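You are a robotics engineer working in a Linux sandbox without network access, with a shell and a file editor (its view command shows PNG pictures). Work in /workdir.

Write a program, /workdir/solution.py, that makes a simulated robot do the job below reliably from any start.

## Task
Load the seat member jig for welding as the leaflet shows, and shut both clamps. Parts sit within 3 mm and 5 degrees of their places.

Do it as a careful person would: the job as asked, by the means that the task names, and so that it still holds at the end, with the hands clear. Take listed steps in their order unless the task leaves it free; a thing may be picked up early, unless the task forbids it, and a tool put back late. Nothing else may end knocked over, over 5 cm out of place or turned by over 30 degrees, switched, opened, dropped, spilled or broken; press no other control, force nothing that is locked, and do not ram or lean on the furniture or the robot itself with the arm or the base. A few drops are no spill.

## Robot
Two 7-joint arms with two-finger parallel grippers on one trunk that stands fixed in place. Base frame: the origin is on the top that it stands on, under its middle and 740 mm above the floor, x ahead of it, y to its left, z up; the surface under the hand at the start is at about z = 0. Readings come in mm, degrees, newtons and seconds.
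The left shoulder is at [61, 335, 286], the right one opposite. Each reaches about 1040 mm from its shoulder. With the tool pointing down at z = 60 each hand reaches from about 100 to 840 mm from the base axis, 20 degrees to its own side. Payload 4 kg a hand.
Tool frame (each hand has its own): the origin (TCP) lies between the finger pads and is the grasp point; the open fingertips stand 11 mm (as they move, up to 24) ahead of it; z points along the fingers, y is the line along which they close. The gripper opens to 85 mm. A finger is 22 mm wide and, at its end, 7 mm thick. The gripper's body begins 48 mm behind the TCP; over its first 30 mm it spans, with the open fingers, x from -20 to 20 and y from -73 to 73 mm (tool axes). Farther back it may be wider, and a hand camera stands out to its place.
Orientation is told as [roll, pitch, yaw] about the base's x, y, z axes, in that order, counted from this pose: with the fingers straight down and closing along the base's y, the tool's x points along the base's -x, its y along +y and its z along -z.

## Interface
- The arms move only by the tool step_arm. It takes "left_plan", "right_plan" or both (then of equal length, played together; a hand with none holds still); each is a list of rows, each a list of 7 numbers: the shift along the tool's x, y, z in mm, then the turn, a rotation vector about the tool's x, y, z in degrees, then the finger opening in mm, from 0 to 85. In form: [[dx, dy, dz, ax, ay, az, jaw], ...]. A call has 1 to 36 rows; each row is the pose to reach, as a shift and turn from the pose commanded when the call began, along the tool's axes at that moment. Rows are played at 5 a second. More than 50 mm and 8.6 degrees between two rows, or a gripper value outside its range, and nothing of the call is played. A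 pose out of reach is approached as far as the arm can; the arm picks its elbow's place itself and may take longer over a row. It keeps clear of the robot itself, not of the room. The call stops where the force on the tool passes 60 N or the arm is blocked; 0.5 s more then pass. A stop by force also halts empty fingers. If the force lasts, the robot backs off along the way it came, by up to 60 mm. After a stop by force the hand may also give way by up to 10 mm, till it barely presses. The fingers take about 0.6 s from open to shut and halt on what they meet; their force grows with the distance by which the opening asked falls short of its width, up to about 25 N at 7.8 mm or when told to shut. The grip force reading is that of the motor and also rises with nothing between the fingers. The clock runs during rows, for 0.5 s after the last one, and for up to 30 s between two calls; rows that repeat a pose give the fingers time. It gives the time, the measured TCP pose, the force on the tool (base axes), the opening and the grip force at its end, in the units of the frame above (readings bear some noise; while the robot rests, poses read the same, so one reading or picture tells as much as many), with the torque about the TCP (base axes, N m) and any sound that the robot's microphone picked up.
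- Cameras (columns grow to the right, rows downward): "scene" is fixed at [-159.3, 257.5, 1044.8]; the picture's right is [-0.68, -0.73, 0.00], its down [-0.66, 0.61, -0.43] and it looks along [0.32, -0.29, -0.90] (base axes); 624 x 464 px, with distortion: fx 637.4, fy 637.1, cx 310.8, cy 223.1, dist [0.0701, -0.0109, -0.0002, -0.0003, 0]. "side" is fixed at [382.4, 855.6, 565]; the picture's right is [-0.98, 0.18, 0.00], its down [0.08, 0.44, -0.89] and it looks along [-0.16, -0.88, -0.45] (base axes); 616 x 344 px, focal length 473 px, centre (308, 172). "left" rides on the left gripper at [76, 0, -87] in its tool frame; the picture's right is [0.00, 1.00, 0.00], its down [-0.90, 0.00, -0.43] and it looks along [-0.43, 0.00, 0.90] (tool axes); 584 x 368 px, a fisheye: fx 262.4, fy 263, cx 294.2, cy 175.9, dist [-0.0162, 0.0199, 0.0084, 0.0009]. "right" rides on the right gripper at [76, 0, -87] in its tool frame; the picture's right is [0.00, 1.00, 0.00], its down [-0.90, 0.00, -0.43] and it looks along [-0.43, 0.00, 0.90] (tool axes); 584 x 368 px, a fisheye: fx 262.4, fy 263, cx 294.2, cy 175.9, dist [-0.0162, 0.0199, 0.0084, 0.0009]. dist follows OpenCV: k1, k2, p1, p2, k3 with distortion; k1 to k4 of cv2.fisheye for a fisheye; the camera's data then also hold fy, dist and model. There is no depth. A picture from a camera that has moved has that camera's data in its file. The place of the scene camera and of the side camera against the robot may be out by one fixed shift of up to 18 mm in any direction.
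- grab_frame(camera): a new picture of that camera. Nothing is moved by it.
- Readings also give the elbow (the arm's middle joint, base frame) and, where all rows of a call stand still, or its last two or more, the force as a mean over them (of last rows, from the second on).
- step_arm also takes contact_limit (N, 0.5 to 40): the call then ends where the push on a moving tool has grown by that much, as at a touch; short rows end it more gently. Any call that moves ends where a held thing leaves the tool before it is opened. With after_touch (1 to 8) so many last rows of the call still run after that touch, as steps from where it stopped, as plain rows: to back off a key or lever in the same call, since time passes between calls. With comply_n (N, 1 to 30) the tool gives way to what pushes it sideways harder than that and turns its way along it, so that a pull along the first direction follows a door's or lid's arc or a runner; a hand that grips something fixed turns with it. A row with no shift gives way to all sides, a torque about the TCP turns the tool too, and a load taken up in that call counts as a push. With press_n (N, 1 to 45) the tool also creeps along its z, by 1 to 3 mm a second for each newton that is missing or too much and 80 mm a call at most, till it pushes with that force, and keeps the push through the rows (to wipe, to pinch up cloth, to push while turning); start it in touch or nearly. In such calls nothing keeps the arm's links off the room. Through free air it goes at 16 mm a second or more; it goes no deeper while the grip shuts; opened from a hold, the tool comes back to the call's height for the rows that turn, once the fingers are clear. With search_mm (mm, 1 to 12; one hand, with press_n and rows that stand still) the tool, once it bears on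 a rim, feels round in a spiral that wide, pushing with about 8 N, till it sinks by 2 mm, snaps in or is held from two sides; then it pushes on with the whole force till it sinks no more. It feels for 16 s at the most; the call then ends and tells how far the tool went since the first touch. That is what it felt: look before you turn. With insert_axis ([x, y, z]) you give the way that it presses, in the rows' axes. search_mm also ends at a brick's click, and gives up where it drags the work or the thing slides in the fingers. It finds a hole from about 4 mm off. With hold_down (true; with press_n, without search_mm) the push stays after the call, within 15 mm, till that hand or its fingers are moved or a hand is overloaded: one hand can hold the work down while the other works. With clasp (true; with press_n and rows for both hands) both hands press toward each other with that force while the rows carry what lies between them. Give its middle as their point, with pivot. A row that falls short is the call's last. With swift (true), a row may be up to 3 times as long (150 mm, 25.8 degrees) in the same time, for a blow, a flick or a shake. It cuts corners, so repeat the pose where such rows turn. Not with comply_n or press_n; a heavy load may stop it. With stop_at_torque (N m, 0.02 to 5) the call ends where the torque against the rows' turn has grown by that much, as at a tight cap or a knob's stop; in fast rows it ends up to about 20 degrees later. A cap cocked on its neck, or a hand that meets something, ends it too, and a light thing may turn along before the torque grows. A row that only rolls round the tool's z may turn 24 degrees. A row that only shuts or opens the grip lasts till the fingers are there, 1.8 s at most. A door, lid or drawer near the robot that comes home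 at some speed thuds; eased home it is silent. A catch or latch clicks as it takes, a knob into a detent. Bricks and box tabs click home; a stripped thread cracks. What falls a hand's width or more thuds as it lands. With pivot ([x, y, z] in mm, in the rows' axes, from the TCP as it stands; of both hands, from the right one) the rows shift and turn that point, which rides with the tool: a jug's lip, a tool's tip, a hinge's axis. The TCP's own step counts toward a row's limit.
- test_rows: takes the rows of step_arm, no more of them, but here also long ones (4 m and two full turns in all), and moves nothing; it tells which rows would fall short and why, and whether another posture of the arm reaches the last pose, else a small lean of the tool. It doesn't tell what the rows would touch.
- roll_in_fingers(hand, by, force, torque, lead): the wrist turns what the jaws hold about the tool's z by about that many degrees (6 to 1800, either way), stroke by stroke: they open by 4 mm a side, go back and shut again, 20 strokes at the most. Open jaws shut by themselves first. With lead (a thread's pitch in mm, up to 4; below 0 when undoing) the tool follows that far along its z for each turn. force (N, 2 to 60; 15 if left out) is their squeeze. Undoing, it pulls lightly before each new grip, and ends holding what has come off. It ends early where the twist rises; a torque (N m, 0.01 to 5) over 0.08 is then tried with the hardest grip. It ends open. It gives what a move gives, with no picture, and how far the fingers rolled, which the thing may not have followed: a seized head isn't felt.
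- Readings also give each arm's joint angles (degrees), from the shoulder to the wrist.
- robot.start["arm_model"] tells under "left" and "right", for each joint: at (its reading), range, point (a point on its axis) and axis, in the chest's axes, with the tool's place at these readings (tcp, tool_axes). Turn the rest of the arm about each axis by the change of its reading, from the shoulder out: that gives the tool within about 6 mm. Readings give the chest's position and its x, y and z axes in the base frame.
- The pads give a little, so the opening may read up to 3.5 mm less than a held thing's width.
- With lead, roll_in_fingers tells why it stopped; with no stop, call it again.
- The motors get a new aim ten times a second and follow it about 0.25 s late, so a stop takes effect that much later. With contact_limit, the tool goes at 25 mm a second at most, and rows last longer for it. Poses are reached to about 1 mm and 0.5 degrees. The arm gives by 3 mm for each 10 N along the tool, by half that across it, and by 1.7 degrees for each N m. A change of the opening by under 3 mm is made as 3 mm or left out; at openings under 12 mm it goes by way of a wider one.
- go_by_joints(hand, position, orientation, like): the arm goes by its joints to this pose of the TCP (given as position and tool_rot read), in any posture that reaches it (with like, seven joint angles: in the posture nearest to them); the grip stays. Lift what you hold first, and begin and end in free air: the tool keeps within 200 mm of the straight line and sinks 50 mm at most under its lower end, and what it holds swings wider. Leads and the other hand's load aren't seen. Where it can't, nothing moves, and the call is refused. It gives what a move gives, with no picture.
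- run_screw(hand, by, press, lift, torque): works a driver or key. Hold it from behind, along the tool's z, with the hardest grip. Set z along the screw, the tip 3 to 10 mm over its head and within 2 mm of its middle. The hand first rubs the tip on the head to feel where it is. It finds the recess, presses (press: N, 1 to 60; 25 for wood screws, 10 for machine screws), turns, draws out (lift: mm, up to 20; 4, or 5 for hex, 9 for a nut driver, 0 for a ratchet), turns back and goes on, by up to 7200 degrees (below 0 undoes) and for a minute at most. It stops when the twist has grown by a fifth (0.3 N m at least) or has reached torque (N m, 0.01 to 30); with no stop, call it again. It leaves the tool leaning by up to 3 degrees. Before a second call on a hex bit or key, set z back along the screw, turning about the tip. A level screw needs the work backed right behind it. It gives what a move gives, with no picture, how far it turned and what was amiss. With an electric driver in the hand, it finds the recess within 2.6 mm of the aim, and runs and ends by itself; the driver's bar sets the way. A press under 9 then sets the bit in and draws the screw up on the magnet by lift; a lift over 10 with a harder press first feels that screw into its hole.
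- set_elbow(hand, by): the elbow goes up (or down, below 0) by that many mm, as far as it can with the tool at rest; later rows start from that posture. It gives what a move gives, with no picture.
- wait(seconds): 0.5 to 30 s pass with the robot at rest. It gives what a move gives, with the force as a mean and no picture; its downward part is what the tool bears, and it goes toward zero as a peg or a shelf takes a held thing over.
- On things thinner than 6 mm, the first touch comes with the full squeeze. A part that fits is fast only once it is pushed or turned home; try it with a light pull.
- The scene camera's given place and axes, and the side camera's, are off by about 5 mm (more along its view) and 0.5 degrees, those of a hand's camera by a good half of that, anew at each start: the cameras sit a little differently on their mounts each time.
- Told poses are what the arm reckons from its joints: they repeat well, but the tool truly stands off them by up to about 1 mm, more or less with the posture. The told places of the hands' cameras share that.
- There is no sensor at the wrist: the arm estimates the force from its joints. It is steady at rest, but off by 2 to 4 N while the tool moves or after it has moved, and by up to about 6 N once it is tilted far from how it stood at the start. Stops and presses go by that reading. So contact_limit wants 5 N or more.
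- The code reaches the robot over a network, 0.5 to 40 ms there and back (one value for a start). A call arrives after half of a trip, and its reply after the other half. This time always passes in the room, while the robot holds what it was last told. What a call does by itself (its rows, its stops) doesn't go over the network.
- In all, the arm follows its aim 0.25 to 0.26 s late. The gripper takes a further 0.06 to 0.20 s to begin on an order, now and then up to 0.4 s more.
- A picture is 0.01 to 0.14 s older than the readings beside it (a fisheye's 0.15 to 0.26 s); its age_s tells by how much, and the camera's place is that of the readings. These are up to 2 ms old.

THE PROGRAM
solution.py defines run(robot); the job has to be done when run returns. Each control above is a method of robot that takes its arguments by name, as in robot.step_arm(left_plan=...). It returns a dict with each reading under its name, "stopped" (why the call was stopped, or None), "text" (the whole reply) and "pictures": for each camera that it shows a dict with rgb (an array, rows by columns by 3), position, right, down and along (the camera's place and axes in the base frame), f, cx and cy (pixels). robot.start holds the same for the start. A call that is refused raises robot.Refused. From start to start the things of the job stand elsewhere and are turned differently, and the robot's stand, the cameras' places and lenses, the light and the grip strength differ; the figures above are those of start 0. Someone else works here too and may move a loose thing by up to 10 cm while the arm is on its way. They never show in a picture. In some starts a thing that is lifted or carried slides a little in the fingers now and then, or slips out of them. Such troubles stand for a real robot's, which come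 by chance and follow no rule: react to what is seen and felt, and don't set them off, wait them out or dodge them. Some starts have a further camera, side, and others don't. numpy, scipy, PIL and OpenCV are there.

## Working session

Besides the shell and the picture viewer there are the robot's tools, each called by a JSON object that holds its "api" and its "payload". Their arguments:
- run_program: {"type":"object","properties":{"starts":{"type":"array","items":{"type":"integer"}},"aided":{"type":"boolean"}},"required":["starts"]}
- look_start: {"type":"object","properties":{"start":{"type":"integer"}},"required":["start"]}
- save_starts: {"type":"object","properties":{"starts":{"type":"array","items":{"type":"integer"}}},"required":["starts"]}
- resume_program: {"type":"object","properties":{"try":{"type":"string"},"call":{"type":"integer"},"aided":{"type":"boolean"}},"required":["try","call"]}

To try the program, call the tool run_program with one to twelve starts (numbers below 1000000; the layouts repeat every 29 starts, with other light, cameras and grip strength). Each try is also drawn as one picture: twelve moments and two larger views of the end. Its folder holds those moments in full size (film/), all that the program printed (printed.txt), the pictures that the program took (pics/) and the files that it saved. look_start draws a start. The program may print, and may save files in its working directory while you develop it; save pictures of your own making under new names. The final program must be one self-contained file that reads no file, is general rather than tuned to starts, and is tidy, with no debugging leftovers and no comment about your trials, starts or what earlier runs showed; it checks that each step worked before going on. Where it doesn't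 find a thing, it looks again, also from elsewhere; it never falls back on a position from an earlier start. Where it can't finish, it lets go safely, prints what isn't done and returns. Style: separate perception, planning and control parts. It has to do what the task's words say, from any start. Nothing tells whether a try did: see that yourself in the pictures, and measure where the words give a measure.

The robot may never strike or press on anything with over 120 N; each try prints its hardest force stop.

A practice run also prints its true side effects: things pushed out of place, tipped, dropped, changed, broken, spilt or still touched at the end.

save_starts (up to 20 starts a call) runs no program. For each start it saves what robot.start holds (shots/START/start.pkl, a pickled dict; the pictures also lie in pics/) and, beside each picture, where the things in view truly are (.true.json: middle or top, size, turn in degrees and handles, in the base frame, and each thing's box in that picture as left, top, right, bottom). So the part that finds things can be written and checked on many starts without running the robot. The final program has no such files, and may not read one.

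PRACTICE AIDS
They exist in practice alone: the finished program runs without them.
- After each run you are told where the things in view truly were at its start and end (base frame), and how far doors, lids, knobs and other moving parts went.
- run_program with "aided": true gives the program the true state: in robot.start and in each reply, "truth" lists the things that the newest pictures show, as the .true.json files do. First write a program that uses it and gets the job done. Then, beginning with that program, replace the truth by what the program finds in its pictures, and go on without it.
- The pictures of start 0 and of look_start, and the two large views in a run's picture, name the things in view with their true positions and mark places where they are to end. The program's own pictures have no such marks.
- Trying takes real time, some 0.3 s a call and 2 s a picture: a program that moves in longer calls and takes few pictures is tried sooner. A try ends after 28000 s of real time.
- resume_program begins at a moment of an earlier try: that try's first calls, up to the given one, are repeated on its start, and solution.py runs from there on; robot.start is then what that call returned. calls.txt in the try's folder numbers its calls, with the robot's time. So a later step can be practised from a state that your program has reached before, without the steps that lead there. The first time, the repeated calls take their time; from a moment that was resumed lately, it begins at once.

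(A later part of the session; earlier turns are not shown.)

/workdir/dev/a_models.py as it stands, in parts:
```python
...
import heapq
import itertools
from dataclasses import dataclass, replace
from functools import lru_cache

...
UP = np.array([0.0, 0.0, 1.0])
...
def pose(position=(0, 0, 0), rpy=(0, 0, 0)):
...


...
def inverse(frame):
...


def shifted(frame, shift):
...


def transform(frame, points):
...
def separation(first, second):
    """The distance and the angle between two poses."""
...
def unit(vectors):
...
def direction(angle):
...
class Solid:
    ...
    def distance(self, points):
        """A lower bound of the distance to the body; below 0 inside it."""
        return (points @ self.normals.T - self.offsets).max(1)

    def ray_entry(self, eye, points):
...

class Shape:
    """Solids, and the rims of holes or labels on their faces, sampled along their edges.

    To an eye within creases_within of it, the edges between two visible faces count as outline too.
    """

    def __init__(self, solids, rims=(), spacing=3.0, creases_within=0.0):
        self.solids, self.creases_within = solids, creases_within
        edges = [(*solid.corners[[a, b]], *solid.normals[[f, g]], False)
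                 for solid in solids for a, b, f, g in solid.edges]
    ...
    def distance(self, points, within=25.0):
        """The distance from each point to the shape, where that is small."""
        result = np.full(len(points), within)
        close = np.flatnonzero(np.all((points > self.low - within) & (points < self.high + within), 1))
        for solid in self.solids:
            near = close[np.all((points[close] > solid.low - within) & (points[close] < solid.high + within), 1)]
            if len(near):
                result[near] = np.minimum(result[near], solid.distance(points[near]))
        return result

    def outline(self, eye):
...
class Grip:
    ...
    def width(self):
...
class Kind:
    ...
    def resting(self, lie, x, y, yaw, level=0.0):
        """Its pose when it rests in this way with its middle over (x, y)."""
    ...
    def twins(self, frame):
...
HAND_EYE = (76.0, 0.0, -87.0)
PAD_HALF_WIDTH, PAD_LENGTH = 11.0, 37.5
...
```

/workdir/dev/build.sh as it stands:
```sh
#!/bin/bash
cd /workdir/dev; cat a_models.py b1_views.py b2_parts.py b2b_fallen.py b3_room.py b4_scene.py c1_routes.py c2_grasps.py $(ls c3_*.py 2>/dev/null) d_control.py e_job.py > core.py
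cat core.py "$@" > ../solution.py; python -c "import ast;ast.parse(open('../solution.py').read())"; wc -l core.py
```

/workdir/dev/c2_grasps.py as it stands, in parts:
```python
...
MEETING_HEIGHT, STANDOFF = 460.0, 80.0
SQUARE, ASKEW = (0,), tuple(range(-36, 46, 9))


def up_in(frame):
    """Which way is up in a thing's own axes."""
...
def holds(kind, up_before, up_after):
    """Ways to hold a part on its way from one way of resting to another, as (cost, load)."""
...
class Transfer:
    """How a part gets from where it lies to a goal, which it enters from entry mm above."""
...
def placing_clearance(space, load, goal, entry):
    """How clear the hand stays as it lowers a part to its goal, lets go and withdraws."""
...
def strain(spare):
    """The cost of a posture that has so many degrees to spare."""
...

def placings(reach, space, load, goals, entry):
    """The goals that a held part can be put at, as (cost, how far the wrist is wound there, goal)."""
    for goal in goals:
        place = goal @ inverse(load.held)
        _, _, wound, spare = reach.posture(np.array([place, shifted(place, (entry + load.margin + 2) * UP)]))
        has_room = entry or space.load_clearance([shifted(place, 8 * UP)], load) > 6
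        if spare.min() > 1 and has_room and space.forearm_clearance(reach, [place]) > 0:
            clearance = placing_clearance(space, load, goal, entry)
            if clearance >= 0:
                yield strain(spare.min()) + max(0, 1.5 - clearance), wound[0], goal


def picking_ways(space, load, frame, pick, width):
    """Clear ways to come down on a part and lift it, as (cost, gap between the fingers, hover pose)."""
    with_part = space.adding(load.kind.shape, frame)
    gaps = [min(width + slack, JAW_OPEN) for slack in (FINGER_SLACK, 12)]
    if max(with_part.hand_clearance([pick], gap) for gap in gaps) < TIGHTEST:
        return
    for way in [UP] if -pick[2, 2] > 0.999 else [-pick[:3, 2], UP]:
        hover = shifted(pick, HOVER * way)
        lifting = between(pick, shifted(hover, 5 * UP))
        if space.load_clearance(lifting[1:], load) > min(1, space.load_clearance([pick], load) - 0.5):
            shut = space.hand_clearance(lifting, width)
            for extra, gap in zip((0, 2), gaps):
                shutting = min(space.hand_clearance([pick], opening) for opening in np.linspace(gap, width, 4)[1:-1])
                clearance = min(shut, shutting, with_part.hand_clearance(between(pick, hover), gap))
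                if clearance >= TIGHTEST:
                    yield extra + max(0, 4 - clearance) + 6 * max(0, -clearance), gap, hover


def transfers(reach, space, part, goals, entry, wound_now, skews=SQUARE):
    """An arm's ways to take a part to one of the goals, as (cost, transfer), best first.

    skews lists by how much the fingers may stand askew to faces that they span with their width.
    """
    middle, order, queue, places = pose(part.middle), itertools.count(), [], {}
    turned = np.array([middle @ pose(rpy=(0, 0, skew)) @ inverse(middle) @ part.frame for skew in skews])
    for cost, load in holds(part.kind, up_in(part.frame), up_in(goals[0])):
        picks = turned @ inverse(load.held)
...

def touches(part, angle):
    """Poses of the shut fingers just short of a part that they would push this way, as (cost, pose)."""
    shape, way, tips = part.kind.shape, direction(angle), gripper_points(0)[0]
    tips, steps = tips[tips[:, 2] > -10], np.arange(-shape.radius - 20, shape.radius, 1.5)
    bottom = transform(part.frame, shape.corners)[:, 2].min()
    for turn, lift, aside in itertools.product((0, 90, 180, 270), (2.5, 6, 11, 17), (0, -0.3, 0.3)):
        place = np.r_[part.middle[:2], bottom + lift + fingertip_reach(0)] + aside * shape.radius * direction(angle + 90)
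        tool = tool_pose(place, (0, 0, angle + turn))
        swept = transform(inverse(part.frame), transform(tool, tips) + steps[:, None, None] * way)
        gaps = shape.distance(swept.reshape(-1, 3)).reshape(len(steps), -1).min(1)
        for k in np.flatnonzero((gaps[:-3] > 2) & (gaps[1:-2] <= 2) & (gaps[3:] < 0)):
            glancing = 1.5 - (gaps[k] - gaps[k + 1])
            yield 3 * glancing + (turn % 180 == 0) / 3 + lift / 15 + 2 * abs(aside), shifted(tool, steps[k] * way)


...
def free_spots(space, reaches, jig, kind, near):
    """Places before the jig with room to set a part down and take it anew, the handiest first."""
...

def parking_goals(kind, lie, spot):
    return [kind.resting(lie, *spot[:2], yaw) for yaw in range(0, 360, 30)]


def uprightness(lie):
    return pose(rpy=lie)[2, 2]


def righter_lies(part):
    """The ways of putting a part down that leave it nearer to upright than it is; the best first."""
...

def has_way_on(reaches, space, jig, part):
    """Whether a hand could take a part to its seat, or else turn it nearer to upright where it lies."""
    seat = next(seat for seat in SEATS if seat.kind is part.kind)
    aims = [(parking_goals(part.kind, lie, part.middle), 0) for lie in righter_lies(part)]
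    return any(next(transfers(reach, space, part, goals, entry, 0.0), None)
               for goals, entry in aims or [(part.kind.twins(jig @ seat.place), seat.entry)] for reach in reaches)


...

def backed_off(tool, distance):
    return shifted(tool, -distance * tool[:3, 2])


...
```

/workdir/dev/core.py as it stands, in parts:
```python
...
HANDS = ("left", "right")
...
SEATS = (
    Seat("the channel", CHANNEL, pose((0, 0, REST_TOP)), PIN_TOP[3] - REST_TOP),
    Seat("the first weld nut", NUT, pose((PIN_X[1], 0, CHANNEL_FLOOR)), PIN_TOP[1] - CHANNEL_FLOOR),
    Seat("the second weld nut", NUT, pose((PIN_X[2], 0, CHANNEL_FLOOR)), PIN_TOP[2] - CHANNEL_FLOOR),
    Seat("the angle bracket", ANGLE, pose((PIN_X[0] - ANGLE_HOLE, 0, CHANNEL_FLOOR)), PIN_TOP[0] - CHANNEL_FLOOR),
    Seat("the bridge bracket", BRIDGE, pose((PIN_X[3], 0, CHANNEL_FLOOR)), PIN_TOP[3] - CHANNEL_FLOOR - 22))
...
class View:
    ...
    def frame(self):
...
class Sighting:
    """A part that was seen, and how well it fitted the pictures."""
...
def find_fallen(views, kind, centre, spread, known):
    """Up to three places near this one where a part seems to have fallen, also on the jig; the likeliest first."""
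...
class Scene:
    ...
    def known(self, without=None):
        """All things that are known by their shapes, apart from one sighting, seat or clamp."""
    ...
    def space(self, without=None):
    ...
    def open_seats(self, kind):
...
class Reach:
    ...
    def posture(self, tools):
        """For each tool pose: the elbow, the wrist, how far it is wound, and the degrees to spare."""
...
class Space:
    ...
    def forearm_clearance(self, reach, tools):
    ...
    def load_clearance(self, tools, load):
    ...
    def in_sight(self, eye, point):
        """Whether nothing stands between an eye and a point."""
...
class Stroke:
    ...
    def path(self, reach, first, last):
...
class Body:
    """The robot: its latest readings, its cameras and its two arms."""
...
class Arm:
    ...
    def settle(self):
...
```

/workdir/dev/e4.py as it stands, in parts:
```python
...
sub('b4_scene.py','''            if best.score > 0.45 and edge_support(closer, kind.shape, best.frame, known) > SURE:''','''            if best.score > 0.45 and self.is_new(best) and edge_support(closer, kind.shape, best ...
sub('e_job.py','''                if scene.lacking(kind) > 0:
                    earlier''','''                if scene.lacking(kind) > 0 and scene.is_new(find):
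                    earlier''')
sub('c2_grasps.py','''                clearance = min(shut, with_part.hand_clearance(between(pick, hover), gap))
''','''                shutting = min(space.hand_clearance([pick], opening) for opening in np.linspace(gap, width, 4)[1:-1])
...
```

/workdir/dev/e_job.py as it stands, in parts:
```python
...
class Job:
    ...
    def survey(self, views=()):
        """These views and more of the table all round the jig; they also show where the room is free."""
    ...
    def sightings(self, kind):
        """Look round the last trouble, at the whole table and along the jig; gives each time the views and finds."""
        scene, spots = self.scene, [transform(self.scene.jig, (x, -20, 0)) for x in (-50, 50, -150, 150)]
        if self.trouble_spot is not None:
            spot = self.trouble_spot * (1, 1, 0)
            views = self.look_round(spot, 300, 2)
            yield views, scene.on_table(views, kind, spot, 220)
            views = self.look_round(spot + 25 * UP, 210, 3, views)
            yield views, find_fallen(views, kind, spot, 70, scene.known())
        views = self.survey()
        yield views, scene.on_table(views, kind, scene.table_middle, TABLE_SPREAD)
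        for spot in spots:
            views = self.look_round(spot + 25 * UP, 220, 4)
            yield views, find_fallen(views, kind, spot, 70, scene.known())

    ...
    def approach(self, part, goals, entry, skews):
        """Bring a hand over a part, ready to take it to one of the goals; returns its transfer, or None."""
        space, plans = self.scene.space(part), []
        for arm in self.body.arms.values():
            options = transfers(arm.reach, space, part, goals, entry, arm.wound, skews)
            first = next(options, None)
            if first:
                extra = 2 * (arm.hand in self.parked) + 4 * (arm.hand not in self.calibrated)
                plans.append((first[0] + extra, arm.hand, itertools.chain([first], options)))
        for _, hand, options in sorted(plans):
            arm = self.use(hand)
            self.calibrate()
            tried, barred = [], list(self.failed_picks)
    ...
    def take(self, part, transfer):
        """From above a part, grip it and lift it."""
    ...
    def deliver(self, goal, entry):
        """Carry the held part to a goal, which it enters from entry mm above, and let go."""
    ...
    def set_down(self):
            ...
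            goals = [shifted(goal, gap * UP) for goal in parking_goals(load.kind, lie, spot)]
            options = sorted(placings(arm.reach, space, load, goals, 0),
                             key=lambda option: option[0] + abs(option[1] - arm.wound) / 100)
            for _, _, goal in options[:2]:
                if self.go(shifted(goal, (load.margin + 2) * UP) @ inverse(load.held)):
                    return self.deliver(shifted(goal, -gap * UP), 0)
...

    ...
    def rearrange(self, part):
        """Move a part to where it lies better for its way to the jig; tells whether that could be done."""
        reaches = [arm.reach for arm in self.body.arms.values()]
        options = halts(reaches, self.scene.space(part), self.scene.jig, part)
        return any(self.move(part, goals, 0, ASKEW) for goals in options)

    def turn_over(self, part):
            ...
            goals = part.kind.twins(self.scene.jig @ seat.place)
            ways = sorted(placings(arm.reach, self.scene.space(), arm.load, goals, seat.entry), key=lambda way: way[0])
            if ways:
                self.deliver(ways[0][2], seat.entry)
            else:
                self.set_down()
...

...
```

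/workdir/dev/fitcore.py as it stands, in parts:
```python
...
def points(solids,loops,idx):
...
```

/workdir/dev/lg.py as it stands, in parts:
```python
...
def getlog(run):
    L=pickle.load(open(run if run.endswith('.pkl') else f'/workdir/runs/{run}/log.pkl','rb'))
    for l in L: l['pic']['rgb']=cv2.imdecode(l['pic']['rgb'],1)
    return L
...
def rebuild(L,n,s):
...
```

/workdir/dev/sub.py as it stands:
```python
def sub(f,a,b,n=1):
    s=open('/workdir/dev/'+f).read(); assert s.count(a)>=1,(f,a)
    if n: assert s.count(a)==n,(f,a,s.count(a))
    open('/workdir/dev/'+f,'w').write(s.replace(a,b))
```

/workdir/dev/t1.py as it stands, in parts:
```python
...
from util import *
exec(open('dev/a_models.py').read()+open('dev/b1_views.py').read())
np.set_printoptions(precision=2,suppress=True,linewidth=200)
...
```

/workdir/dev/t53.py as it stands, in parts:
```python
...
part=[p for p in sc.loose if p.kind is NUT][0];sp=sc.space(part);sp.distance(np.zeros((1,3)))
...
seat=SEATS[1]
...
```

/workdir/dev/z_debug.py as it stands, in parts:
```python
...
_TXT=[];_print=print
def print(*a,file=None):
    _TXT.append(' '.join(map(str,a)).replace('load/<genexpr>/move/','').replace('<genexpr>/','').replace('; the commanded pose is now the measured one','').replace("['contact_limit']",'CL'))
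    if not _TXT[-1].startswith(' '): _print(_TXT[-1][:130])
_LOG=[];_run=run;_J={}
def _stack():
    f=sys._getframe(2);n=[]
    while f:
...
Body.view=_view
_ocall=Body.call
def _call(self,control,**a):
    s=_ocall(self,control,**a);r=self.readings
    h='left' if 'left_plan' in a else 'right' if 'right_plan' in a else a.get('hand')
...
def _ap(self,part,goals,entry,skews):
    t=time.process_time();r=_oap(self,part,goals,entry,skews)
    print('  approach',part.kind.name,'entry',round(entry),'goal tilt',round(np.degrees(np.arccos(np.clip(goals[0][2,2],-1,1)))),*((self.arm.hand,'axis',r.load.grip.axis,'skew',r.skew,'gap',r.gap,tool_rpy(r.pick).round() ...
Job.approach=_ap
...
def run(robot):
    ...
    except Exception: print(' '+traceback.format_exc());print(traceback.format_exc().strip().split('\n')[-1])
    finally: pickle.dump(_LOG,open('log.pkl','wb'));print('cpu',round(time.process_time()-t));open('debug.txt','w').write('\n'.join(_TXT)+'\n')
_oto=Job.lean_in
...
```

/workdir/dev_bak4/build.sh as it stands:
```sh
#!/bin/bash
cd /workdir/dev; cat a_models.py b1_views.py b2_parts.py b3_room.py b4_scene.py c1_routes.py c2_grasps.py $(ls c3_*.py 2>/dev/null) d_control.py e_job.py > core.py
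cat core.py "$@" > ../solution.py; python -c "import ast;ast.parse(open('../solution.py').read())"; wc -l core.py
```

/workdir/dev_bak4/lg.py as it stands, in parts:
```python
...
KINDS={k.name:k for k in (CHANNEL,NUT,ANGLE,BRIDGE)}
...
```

```bash
cd /workdir; cp -r dev dev_bak9; cd dev; cat > e5.py <<'E'
from sub import sub
import re
sub('a_models.py','''import itertools
from data''','''import itertools
import time
from data''')
sub('a_models.py','''        return (points @ self.normals.T - self.offsets).max(1)
''','''        return (self.normals @ points.T - self.offsets[:, None]).max(0)
''')
sub('a_models.py','''        result = np.full(len(points), within)
        close = np.flatnonzero(np.all((points > self.low - within) & (points < self.high + within), 1))
        for solid in self.solids:
            near = close[np.all((points[close] > solid.low - within) & (points[close] < solid.high + within), 1)]
            if len(near):
                result[near] = np.minimum(result[near], solid.distance(points[near]))
        return result
''','''        result, columns = np.full(len(points), within), points.T.copy()
        close = np.flatnonzero(in_box(columns, self.low - within, self.high + within))
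        columns = columns.take(close, 1)
        for solid in self.solids if len(close) else ():
            near = close[in_box(columns, solid.low - within, solid.high + within)]
            if len(near):
                result[near] = np.minimum(result[near], solid.distance(points.take(near, 0)))
        return result
''')
sub('a_models.py','''class Shape:
''','''def in_box(columns, low, high):
    """For points given as columns, whether each lies between these corners."""
    return np.all((columns > low[:, None]) & (columns < high[:, None]), 0)


class Shape:
''')
s=open('c2_grasps.py').read()
a=s.index('def placings(');b=s.index('def picking_ways(')
s=s[:a]+'''def reachable_goals(reach, load, goals, entry):
    """The goals that an arm reaches with its load, as (cost, how far the wrist is wound there, goal's index)."""
    places = np.array([goals, goals]) @ inverse(load.held)
    places[1, :, 2, 3] += entry + load.margin + 2
    _, _, wound, spare = reach.posture(np.vstack(places))
    costs = strain(spare.reshape(2, -1).min(0))
    return [(costs[k], wound[k], k) for k in np.flatnonzero(np.isfinite(costs))]


def tightness(reach, space, load, goal, entry):
    """The cost of putting a load at a goal where room is short; infinite where there is too little."""
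    place = goal @ inverse(load.held)
    has_room = entry or space.load_clearance([shifted(place, 8 * UP)], load) > 6
    clearance = placing_clearance(space, load, goal, entry) if has_room else -1
    return max(0, 1.5 - clearance) if clearance >= 0 and space.forearm_clearance(reach, [place]) > 0 else np.inf


def placings(reach, space, load, goals, entry, wound_now):
    """The goals that a held part can be put at, the best first."""
    options = [(cost + tightness(reach, space, load, goals[k], entry) + abs(wound - wound_now) / 100, k)
               for cost, wound, k in reachable_goals(reach, load, goals, entry)]
    return [goals[k] for cost, k in sorted(options) if np.isfinite(cost)]


'''+s[b:]
a=s.index('def transfers(');b=s.index('def touches(')
s=s[:a]+'''def best_picking(reach, space, part, load, skew, pick):
    """The best way to take hold of a part at this pose, as (cost, gap, hover pose); None if there is none."""
    ways = picking_ways(space, load, part.frame, pick, load.width * abs(direction(skew)).sum())
    way = min((way for way in ways if reach.spare(way[2]) > 1), key=lambda way: way[0], default=None)
    if way is None or space.forearm_clearance(reach, [pick]) < 0:
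        return None
    eye = transform(pick, HAND_EYE)
    blindness = 1.5 * (not space.in_sight(eye, part.middle)) + 4 * max(0, 0.6 - unit(eye - part.middle)[2])
    return way[0] + blindness, *way[1:]


def reachable_picks(reach, part, up_after, wound_now, skews):
    """The poses in which an arm could have its fingers on a part, as (cost, load, skew, pose, wrist's winding)."""
    middle = pose(part.middle)
    turned = {skew: middle @ pose(rpy=(0, 0, skew)) @ inverse(middle) @ part.frame for skew in skews}
    options = [(cost + min(abs(skew), 18) / 3, load, skew, turned[skew] @ inverse(load.held))
               for cost, load in holds(part.kind, up_in(part.frame), up_after)
               for skew in skews if not skew or load.width < 2 * PAD_HALF_WIDTH]
    _, _, wounds, spares = reach.posture(np.reshape([option[3] for option in options], (-1, 4, 4)))
    extras = strain(spares) + abs(wounds - wound_now) / 300
    return [(cost + extra, *rest, wound) for (cost, *rest), extra, wound in zip(options, extras, wounds)]


def transfers(reach, space, part, goals, entry, wound_now, skews=SQUARE, patience=10.0):
    """An arm's ways to take a part to one of the goals, as (cost, transfer), best first.

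    Goals far down the list cost more. skews lists by how much the fingers may stand askew to
    faces that they span with their width. The search ends after patience seconds with no find.
    """
    order, queue = itertools.count(), []
    reachable = lru_cache(None)(lambda load: reachable_goals(reach, load, goals, entry))
    tight = lru_cache(None)(lambda load, k: tightness(reach, space, load, goals[k], entry))

    def put(cost, check, *option):
        if np.isfinite(cost):
            heapq.heappush(queue, (cost, next(order), check, option))

    def check_pick(cost, load, skew, pick, wound):
        way = reachable(load) and best_picking(reach, space, part, load, skew, pick)
        for extra, place_wound, k in reachable(load) if way else ():
            put(cost + way[0] + extra + abs(place_wound - wound) / 150 + 2 * (k // len(PARKING_YAWS)), check_place,
                Transfer(load, skew, *way[1:], pick, goals[k], entry), k)

    def check_place(cost, transfer, k):
        put(cost + tight(transfer.load, k), None, transfer)

    for cost, *option in reachable_picks(reach, part, up_in(goals[0]), wound_now, skews):
        put(cost, check_pick, *option)
    deadline = time.process_time() + patience
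    while queue:
        cost, _, check, option = heapq.heappop(queue)
        if check is None:
            yield cost, option[0]
            deadline = time.process_time() + patience
        elif time.process_time() < deadline or check is check_place and time.process_time() < deadline + patience / 2:
            check(cost, *option)


'''+s[b:]
a=s.index('def parking_goals(');b=s.index('def uprightness(')
s=s[:a]+'''def parking_goals(kind, lie, *spots):
    return [kind.resting(lie, *spot[:2], yaw) for spot in spots for yaw in PARKING_YAWS]


'''+s[b:]
a=s.index('def has_way_on(');b=s.index('def backed_off(')
s=s[:a]+'''def has_way_on(reaches, space, part, seat, jig):
    """Whether a hand could take a part to its seat, or else turn it nearer to upright where it lies."""
    aims = [(parking_goals(part.kind, lie, part.middle), 0) for lie in righter_lies(part)]
    return any(next(transfers(reach, space, part, goals, entry, 0.0, patience=0.15), None)
               for goals, entry in aims or [(part.kind.twins(jig @ seat.place), seat.entry)] for reach in reaches)


def halts(reaches, space, part, seat, jig):
    """Where a part can be put so that it lies better for its way to its seat, as lists of goals; the best first."""
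    kind, spots = part.kind, free_spots(space, reaches, jig, part.kind, part.middle)
    for lie in righter_lies(part) if spots else ():
        yield parking_goals(kind, lie, *spots[:3])
    for lie, some_spots in itertools.product(kind.lies, (spots[:1], spots[1:3], spots[3:6])):
        if abs(uprightness(lie) - part.frame[2, 2]) < 0.5 and holds(kind, up_in(part.frame), up_in(pose(rpy=lie))):
            goals = [goal for goal in parking_goals(kind, lie, *some_spots) if sum(separation(goal, part.frame)) > 25
                     and has_way_on(reaches, space, Sighting(kind, goal, 1.0), seat, jig)]
            if goals:
                yield goals


'''+s[b:]
s=s.replace('''SQUARE, ASKEW = (0,), tuple(range(-36, 46, 9))
''','''SQUARE, ASKEW = (0,), tuple(range(-36, 46, 9))
PARKING_YAWS = range(0, 360, 30)
''')
open('c2_grasps.py','w').write(s)
sub('e_job.py','''            options = sorted(placings(arm.reach, space, load, goals, 0),
                             key=lambda option: option[0] + abs(option[1] - arm.wound) / 100)
            for _, _, goal in options[:2]:
''','''            for goal in placings(arm.reach, space, load, goals, 0, arm.wound)[:2]:
''')
sub('e_job.py','''            ways = sorted(placings(arm.reach, self.scene.space(), arm.load, goals, seat.entry), key=lambda way: way[0])
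            if ways:
                self.deliver(ways[0][2], seat.entry)
''','''            goals = placings(arm.reach, self.scene.space(), arm.load, goals, seat.entry, arm.wound)
            if goals:
                self.deliver(goals[0], seat.entry)
''')
sub('e_job.py','''        reaches = [arm.reach for arm in self.body.arms.values()]
        options = halts(reaches, self.scene.space(part), self.scene.jig, part)
''','''        scene, reaches = self.scene, [arm.reach for arm in self.body.arms.values()]
        options = halts(reaches, scene.space(part), part, scene.open_seats(part.kind)[0], scene.jig)
''')
sub('e_job.py','''        space, plans = self.scene.space(part), []
        for arm in self.body.arms.values():
            options = transfers''','''        space, plans = self.scene.space(part), []
        self.arm.settle()
        for arm in self.body.arms.values():
            options = transfers''')
sub('e_job.py','''            yield views, find_fallen(views, kind, spot, 70, scene.known())
        views = self.survey()''','''            yield views, find_fallen(views, kind, spot, 65 + 0.6 * kind.shape.radius, scene.known())
        views = self.survey()''')
sub('e_job.py','''            yield views, find_fallen(views, kind, spot, 70, scene.known())
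''','''            yield views, find_fallen(views, kind, spot, 65 + 0.6 * kind.shape.radius, scene.known())
''')
E
python e5.py; python t53.py | tail -24 | cut -c1-150; cat t49.py
```

```text
Tue Dec 29 04:00:29 2026    /tmp/p

         3284036 function calls (3280181 primitive calls) in 7.429 seconds

   Ordered by: cumulative time
   List reduced from 218 to 14 due to restriction <14>

   ncalls  tottime  percall  cumtime  percall filename:lineno(function)
        1    0.000    0.000    7.429    7.429 {built-in method builtins.exec}
        1    0.000    0.000    7.429    7.429 <string>:1(<module>)
    896/1    0.001    0.000    7.429    7.429 {built-in method builtins.next}
        1    0.007    0.007    7.429    7.429 <string>:1577(transfers)
     4324    0.067    0.000    5.895    0.001 <string>:1295(hand_clearance)
     5410    0.172    0.000    5.807    0.001 <string>:1289(distance)
      207    0.006    0.000    4.624    0.022 <string>:1591(check_pick)
      207    0.004    0.000    4.451    0.022 <string>:1554(best_picking)
4135/1175    0.006    0.000    4.157    0.004 {built-in method builtins.min}
      929    0.004    0.000    4.154    0.004 <string>:1557(<genexpr>)
      931    0.017    0.000    3.662    0.004 <string>:1536(picking_ways)
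      688    0.004    0.000    2.783    0.004 <string>:1597(check_place)
      688    0.001    0.000    2.777    0.004 <string>:1585(<lambda>)
      688    0.006    0.000    2.775    0.004 <string>:1521(tightness)


import sys;sys.path.insert(0,'/workdir/dev')
from lg import *
# every lie of every kind at a free spot: which way to upright?
for run,s in (('022_start207',207),('022_start206',206)):
    L=getlog(run);n=[i for i,l in enumerate(L) if l['loose']][0]
    sc,R=rebuild(L,n,s);sc.loose=[]
    for kind in KINDS:
        seat=[x for x in SEATS if x.kind is kind][0]
        sc.seated={x:Sighting(x.kind,sc.jig@x.place,1) for x in SEATS[:SEATS.index(seat)]}
        spot=free_spots(sc.space(),list(R.values()),sc.jig,kind,transform(sc.jig,(0,-150,0)))[0]
        for lie in kind.lies:
            out=[]
            for yaw in (0,90,180,270):
                p=Sighting(kind,kind.resting(lie,*spot[:2],yaw),1);sc.loose=[p];sp=sc.space(p)
                def best(goals,entry,sk):
                    o=[(x[0],h,x[1]) for h in HANDS for x in itertools.islice(transfers(R[h],sp,p,goals,entry,0,sk),1)]
                    return min(o,key=lambda x:x[0]) if o else None
                r=best(kind.twins(sc.jig@seat.place),seat.entry,SQUARE);w='seat'
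                if not r:
                    for l2 in righter_lies(p):
                        r=best(parking_goals(kind,l2,spot),0,SQUARE);w=l2
                        if r: break
                out.append(f"{w} c{r[0]:.0f} ax{r[2].load.grip.axis} t{np.degrees(np.arccos(-r[2].pick[2,2])):.0f}/{np.degrees(np.arccos(-r[2].place[2,2])):.0f}" if r else 'NONE')
            print(s,kind.name[:6],lie,' | '.join(out),flush=True)
```

```bash
cd /workdir/dev; cat > t54.py <<'E'
import sys;sys.path.insert(0,'/workdir/dev')
from lg import *
for run,s in (('022_start207',207),('022_start206',206)):
    L=pickle.load(open(f'/workdir/runs/{run}/log.pkl','rb'));n=[i for i,l in enumerate(L) if l['loose']][0]
    sc,R=rebuild(L,n+1,s);sc.loose=[]
    for kind in KINDS:
        seat=[x for x in SEATS if x.kind is kind][-1]
        sc.seated={x:Sighting(x.kind,sc.jig@x.place,1) for x in SEATS[:SEATS.index(seat)]}
        spot=free_spots(sc.space(),list(R.values()),sc.jig,kind,transform(sc.jig,(0,-150,0)))[0]
        for lie in kind.lies:
            out=[]
            for yaw in (0,90,180,270):
                p=Sighting(kind,kind.resting(lie,*spot[:2],yaw),1);sc.loose=[p];sp=sc.space(p)
                def best(goals,entry,sk):
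                    holds(kind,up_in(p.frame),up_in(goals[0]));o=[]
                    for h in HANDS:
                        t=time.process_time();x=next(transfers(R[h],sp,p,goals,entry,0,sk),None)
                        if x: o.append((time.process_time()-t,x[0],h,x[1]))
                    return min(o,key=lambda x:x[0]) if o else None
                r=best(kind.twins(sc.jig@seat.place),seat.entry,SQUARE);w='seat'
                if not r:
                    for l2 in righter_lies(p):
                        r=best(parking_goals(kind,l2,spot),0,SQUARE);w=l2
                        if r: break
                t=time.process_time();ok=has_way_on(list(R.values()),sp,p,seat,sc.jig);t=time.process_time()-t
                out.append((f"{w} c{r[1]:.0f} {r[0]:.2f}s" if r else 'NONE')+f' {ok:d} {t:.1f}')
            print(s,kind.name[:6],lie,' | '.join(out),flush=True)
E
time python t54.py
```

```text
207 channe (0, 0, 0) seat c2 0.11s 1 0.0 | seat c3 0.06s 1 0.1 | seat c2 0.03s 1 0.0 | seat c1 0.02s 1 0.0
207 channe (180, 0, 0) NONE 0 0.0 | NONE 0 0.0 | NONE 0 0.0 | NONE 0 0.0
207 channe (90, 0, 0) NONE 0 0.0 | NONE 0 0.0 | NONE 0 0.0 | NONE 0 0.0
207 channe (-90, 0, 0) NONE 0 0.0 | NONE 0 0.0 | NONE 0 0.0 | NONE 0 0.0
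207 bridge (0, 0, 0) seat c4 0.20s 1 0.3 | seat c10 0.16s 1 0.2 | seat c4 0.17s 1 0.4 | seat c10 0.14s 1 0.1
207 bridge (180, 0, 0) NONE 0 0.4 | NONE 0 0.2 | NONE 0 0.4 | NONE 0 0.2
207 bridge (90, 0, 0) NONE 0 0.1 | seat c11 0.16s 1 0.2 | NONE 0 0.0 | seat c12 0.12s 0 0.2
207 angle  (0, 0, 0) seat c2 0.11s 1 0.0 | seat c2 0.14s 1 0.1 | seat c1 0.03s 1 0.0 | seat c1 0.04s 1 0.0
207 angle  (0, 90, 0) (0, 40, 0) c17 0.45s 0 0.2 | (0, 40, 0) c22 0.47s 0 0.2 | (0, 40, 0) c20 1.20s 0 0.2 | (0, 40, 0) c20 0.32s 0 0.2
207 angle  (90, 0, 0) NONE 0 0.0 | (0, 0, 0) c9 0.26s 0 0.3 | NONE 0 0.0 | NONE 0 0.2
207 angle  (-90, 0, 0) seat c18 0.07s 0 0.2 | seat c21 0.08s 0 0.2 | NONE 0 0.0 | seat c7 0.15s 1 0.2
207 angle  (0, -144.5, 0) NONE 0 0.3 | NONE 0 0.2 | NONE 0 0.5 | NONE 0 0.2
207 weld n (0, 0, 0) seat c3 0.06s 1 0.1 | seat c3 0.06s 1 0.1 | seat c3 0.06s 1 0.1 | seat c6 0.06s 1 0.1
207 weld n (90, 0, 0) seat c23 0.05s 0 0.0 | NONE 0 0.0 | (0, 0, 0) c21 0.02s 1 0.0 | NONE 0 0.0
206 channe (0, 0, 0) seat c1 0.03s 1 0.0 | seat c2 0.04s 1 0.0 | seat c2 0.06s 1 0.1 | seat c2 0.05s 1 0.1
206 channe (180, 0, 0) NONE 0 0.0 | NONE 0 0.0 | NONE 0 0.0 | NONE 0 0.0
206 channe (90, 0, 0) NONE 0 0.0 | NONE 0 0.0 | NONE 0 0.0 | NONE 0 0.0
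206 channe (-90, 0, 0) NONE 0 0.0 | NONE 0 0.0 | NONE 0 0.0 | NONE 0 0.0
206 bridge (0, 0, 0) seat c1 0.04s 1 0.0 | seat c1 0.04s 1 0.0 | seat c1 0.04s 1 0.0 | seat c1 0.04s 1 0.0
206 bridge (180, 0, 0) (0, 60, 0) c17 0.06s 1 0.1 | (0, 60, 0) c19 0.03s 1 0.0 | (0, -60, 0) c17 0.05s 1 0.1 | (0, 60, 0) c18 0.04s 1 0.0
206 bridge (90, 0, 0) seat c7 0.26s 1 0.1 | NONE 0 0.0 | seat c7 0.19s 1 0.1 | seat c6 0.02s 1 0.1
206 angle  (0, 0, 0) seat c1 0.03s 1 0.0 | seat c1 0.02s 1 0.0 | seat c2 0.14s 1 0.1 | seat c2 0.03s 1 0.0
206 angle  (0, 90, 0) (0, 40, 0) c20 0.45s 0 0.2 | (0, 40, 0) c17 0.49s 0 0.2 | (0, 40, 0) c23 0.36s 0 0.3 | (0, 40, 0) c20 0.24s 0 0.3
206 angle  (90, 0, 0) (0, 0, 0) c6 0.09s 1 0.2 | NONE 0 0.1 | (0, 0, 0) c7 0.16s 1 0.2 | (0, 0, 0) c8 0.03s 1 0.0
206 angle  (-90, 0, 0) seat c7 0.20s 1 0.2 | seat c8 0.02s 1 0.0 | seat c7 0.15s 1 0.1 | NONE 0 0.1
206 angle  (0, -144.5, 0) (0, -50, 0) c13 0.02s 1 0.0 | (0, -50, 0) c10 0.04s 1 0.1 | NONE 0 0.2 | (0, -50, 0) c11 0.13s 1 0.1
206 weld n (0, 0, 0) seat c3 0.05s 1 0.1 | seat c3 0.05s 1 0.1 | seat c3 0.05s 1 0.1 | seat c3 0.06s 1 0.1
206 weld n (90, 0, 0) seat c19 0.05s 1 0.1 | seat c22 0.03s 1 0.0 | seat c19 0.03s 0 0.0 | NONE 0 0.0
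real	0m53.700s
user	0m51.618s
sys	0m0.676s
```

```bash
cd /workdir/dev; cat > e6.py <<'E'
from sub import sub
sub('c2_grasps.py','''    aims = [(parking_goals(part.kind, lie, part.middle), 0) for lie in righter_lies(part)]
    return any(next(transfers(reach, space, part, goals, entry, 0.0, patience=0.15), None)
               for goals, entry in aims or [(part.kind.twins(jig @ seat.place), seat.entry)] for reach in reaches)
''','''    aims = [(part.kind.twins(jig @ seat.place), seat.entry)]
    aims += [(parking_goals(part.kind, lie, part.middle), 0) for lie in righter_lies(part)]
    return any(next(transfers(reach, space, part, goals, entry, 0.0, patience=0.7), None)
               for goals, entry in aims for reach in reaches)
''')
sub('c2_grasps.py','''    for lie, some_spots in itertools.product(kind.lies, (spots[:1], spots[1:3], spots[3:6])):
        if abs(uprightness(lie) - part.frame[2, 2]) < 0.5 and holds(kind, up_in(part.frame), up_in(pose(rpy=lie))):
            goals = [goal for goal in parking_goals(kind, lie, *some_spots) if sum(separation(goal, part.frame)) > 25
                     and has_way_on(reaches, space, Sighting(kind, goal, 1.0), seat, jig)]
            if goals:
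                yield goals
''','''    for lie, spot in itertools.product(kind.lies, spots[:5]):
        if abs(uprightness(lie) - part.frame[2, 2]) < 0.5 and holds(kind, up_in(part.frame), up_in(pose(rpy=lie))):
            yield [goal for goal in parking_goals(kind, lie, spot) if sum(separation(goal, part.frame)) > 25
                   and has_way_on(reaches, space, Sighting(kind, goal, 1.0), seat, jig)]
''')
sub('e_job.py','''        self.arm.settle()
        for arm in self.body.arms.values():
            options = transfers''','''        self.arm.settle()
        for arm in self.body.arms.values() if goals else ():
            options = transfers''')
sub('z_debug.py','''np.clip(goals[0][2,2],-1,1)))),*(''','''np.clip(goals[0][2,2],-1,1)))) if goals else None,len(goals),*(''')
E
python e6.py; time python t54.py
```

```text
207 channe (0, 0, 0) seat c2 0.10s 1 0.0 | seat c3 0.07s 1 0.1 | seat c2 0.04s 1 0.0 | seat c1 0.02s 1 0.0
207 channe (180, 0, 0) NONE 0 0.0 | NONE 0 0.0 | NONE 0 0.0 | NONE 0 0.0
207 channe (90, 0, 0) NONE 0 0.0 | NONE 0 0.0 | NONE 0 0.0 | NONE 0 0.0
207 channe (-90, 0, 0) NONE 0 0.0 | NONE 0 0.0 | NONE 0 0.0 | NONE 0 0.0
207 bridge (0, 0, 0) seat c4 0.21s 1 0.9 | seat c10 0.15s 1 0.2 | seat c4 0.17s 1 0.9 | seat c10 0.15s 1 0.2
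207 bridge (180, 0, 0) NONE 0 0.9 | NONE 0 0.3 | NONE 0 0.9 | NONE 0 0.2
207 bridge (90, 0, 0) NONE 0 0.2 | seat c11 0.16s 1 0.2 | NONE 0 0.0 | seat c12 0.11s 1 0.1
207 angle  (0, 0, 0) seat c2 0.11s 1 0.0 | seat c2 0.15s 1 0.2 | seat c1 0.04s 1 0.0 | seat c1 0.03s 1 0.0
207 angle  (0, 90, 0) (0, 40, 0) c17 0.50s 1 0.5 | (0, 40, 0) c22 0.45s 1 0.5 | (0, 40, 0) c20 1.28s 0 0.9 | (0, 40, 0) c20 0.35s 1 0.4
207 angle  (90, 0, 0) NONE 0 0.1 | (0, 0, 0) c9 0.23s 1 1.1 | NONE 0 0.1 | NONE 0 1.7
207 angle  (-90, 0, 0) seat c18 0.08s 1 0.4 | seat c21 0.07s 1 0.8 | NONE 0 0.0 | seat c7 0.12s 1 0.1
207 angle  (0, -144.5, 0) NONE 0 0.9 | NONE 0 0.2 | NONE 0 1.2 | NONE 0 0.2
207 weld n (0, 0, 0) seat c3 0.07s 1 0.1 | seat c3 0.06s 1 0.1 | seat c6 0.06s 1 0.1 | seat c3 0.06s 1 0.1
207 weld n (90, 0, 0) seat c23 0.06s 1 0.1 | NONE 0 0.0 | (0, 0, 0) c21 0.03s 1 0.0 | NONE 0 0.0
206 channe (0, 0, 0) seat c1 0.03s 1 0.0 | seat c2 0.03s 1 0.0 | seat c2 0.06s 1 0.1 | seat c2 0.05s 1 0.0
206 channe (180, 0, 0) NONE 0 0.0 | NONE 0 0.0 | NONE 0 0.0 | NONE 0 0.0
206 channe (90, 0, 0) NONE 0 0.0 | NONE 0 0.0 | NONE 0 0.0 | NONE 0 0.0
206 channe (-90, 0, 0) NONE 0 0.0 | NONE 0 0.0 | NONE 0 0.0 | NONE 0 0.0
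206 bridge (0, 0, 0) seat c1 0.04s 1 0.0 | seat c1 0.04s 1 0.0 | seat c1 0.04s 1 0.0 | seat c1 0.04s 1 0.0
206 bridge (180, 0, 0) (0, 60, 0) c17 0.05s 1 0.0 | (0, 60, 0) c19 0.03s 1 0.0 | (0, -60, 0) c17 0.05s 1 0.1 | (0, 60, 0) c18 0.04s 1 0.0
206 bridge (90, 0, 0) seat c7 0.26s 1 0.3 | NONE 0 0.0 | seat c7 0.18s 1 0.2 | seat c6 0.02s 1 0.0
206 angle  (0, 0, 0) seat c1 0.03s 1 0.0 | seat c1 0.03s 1 0.0 | seat c2 0.13s 1 0.1 | seat c2 0.03s 1 0.0
206 angle  (0, 90, 0) (0, 40, 0) c20 0.43s 1 0.5 | (0, 40, 0) c17 0.45s 1 0.5 | (0, 40, 0) c23 0.34s 1 0.4 | (0, 40, 0) c20 0.22s 1 0.5
206 angle  (90, 0, 0) (0, 0, 0) c6 0.07s 1 0.6 | NONE 0 0.1 | (0, 0, 0) c7 0.12s 1 0.5 | (0, 0, 0) c8 0.02s 1 0.3
206 angle  (-90, 0, 0) seat c7 0.16s 1 0.2 | seat c8 0.02s 1 0.0 | seat c7 0.14s 1 0.1 | NONE 0 0.1
206 angle  (0, -144.5, 0) (0, -50, 0) c13 0.02s 1 0.0 | (0, -50, 0) c10 0.03s 1 0.1 | NONE 0 0.2 | (0, -50, 0) c11 0.11s 1 0.1
206 weld n (0, 0, 0) seat c3 0.05s 1 0.0 | seat c3 0.05s 1 0.0 | seat c3 0.05s 1 0.0 | seat c3 0.05s 1 0.0
206 weld n (90, 0, 0) seat c19 0.04s 1 0.0 | seat c22 0.03s 1 0.0 | seat c19 0.02s 1 0.0 | NONE 0 0.1
real	1m3.162s
user	1m0.421s
sys	0m0.632s
```

```bash
cd /workdir/dev; python - <<'E'
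from sub import sub
sub('z_debug.py','''    if not _TXT[-1].startswith(' '): _print(_TXT[-1][:130])
''','''    if not _TXT[-1].startswith(' '): _print(_TXT[-1][:130])
    open('debug.txt','a').write(_TXT[-1]+'\\n')
''')
sub('z_debug.py','''_ocall=Body.call
def _call(self,control,**a):
''','''_ocall=Body.call;_GAP=[0,0]
def _call(self,control,**a):
    _GAP[1]=max(_GAP[1],time.process_time()-_GAP[0]);_GAP[0]=time.process_time()
''')
sub('z_debug.py','''print('cpu',round(time.process_time()-t));''','''print('cpu',round(time.process_time()-t),'longest',round(_GAP[1]));''')
E
./build.sh z_debug.py z_inject.py
```

```text
2517 core.py
```

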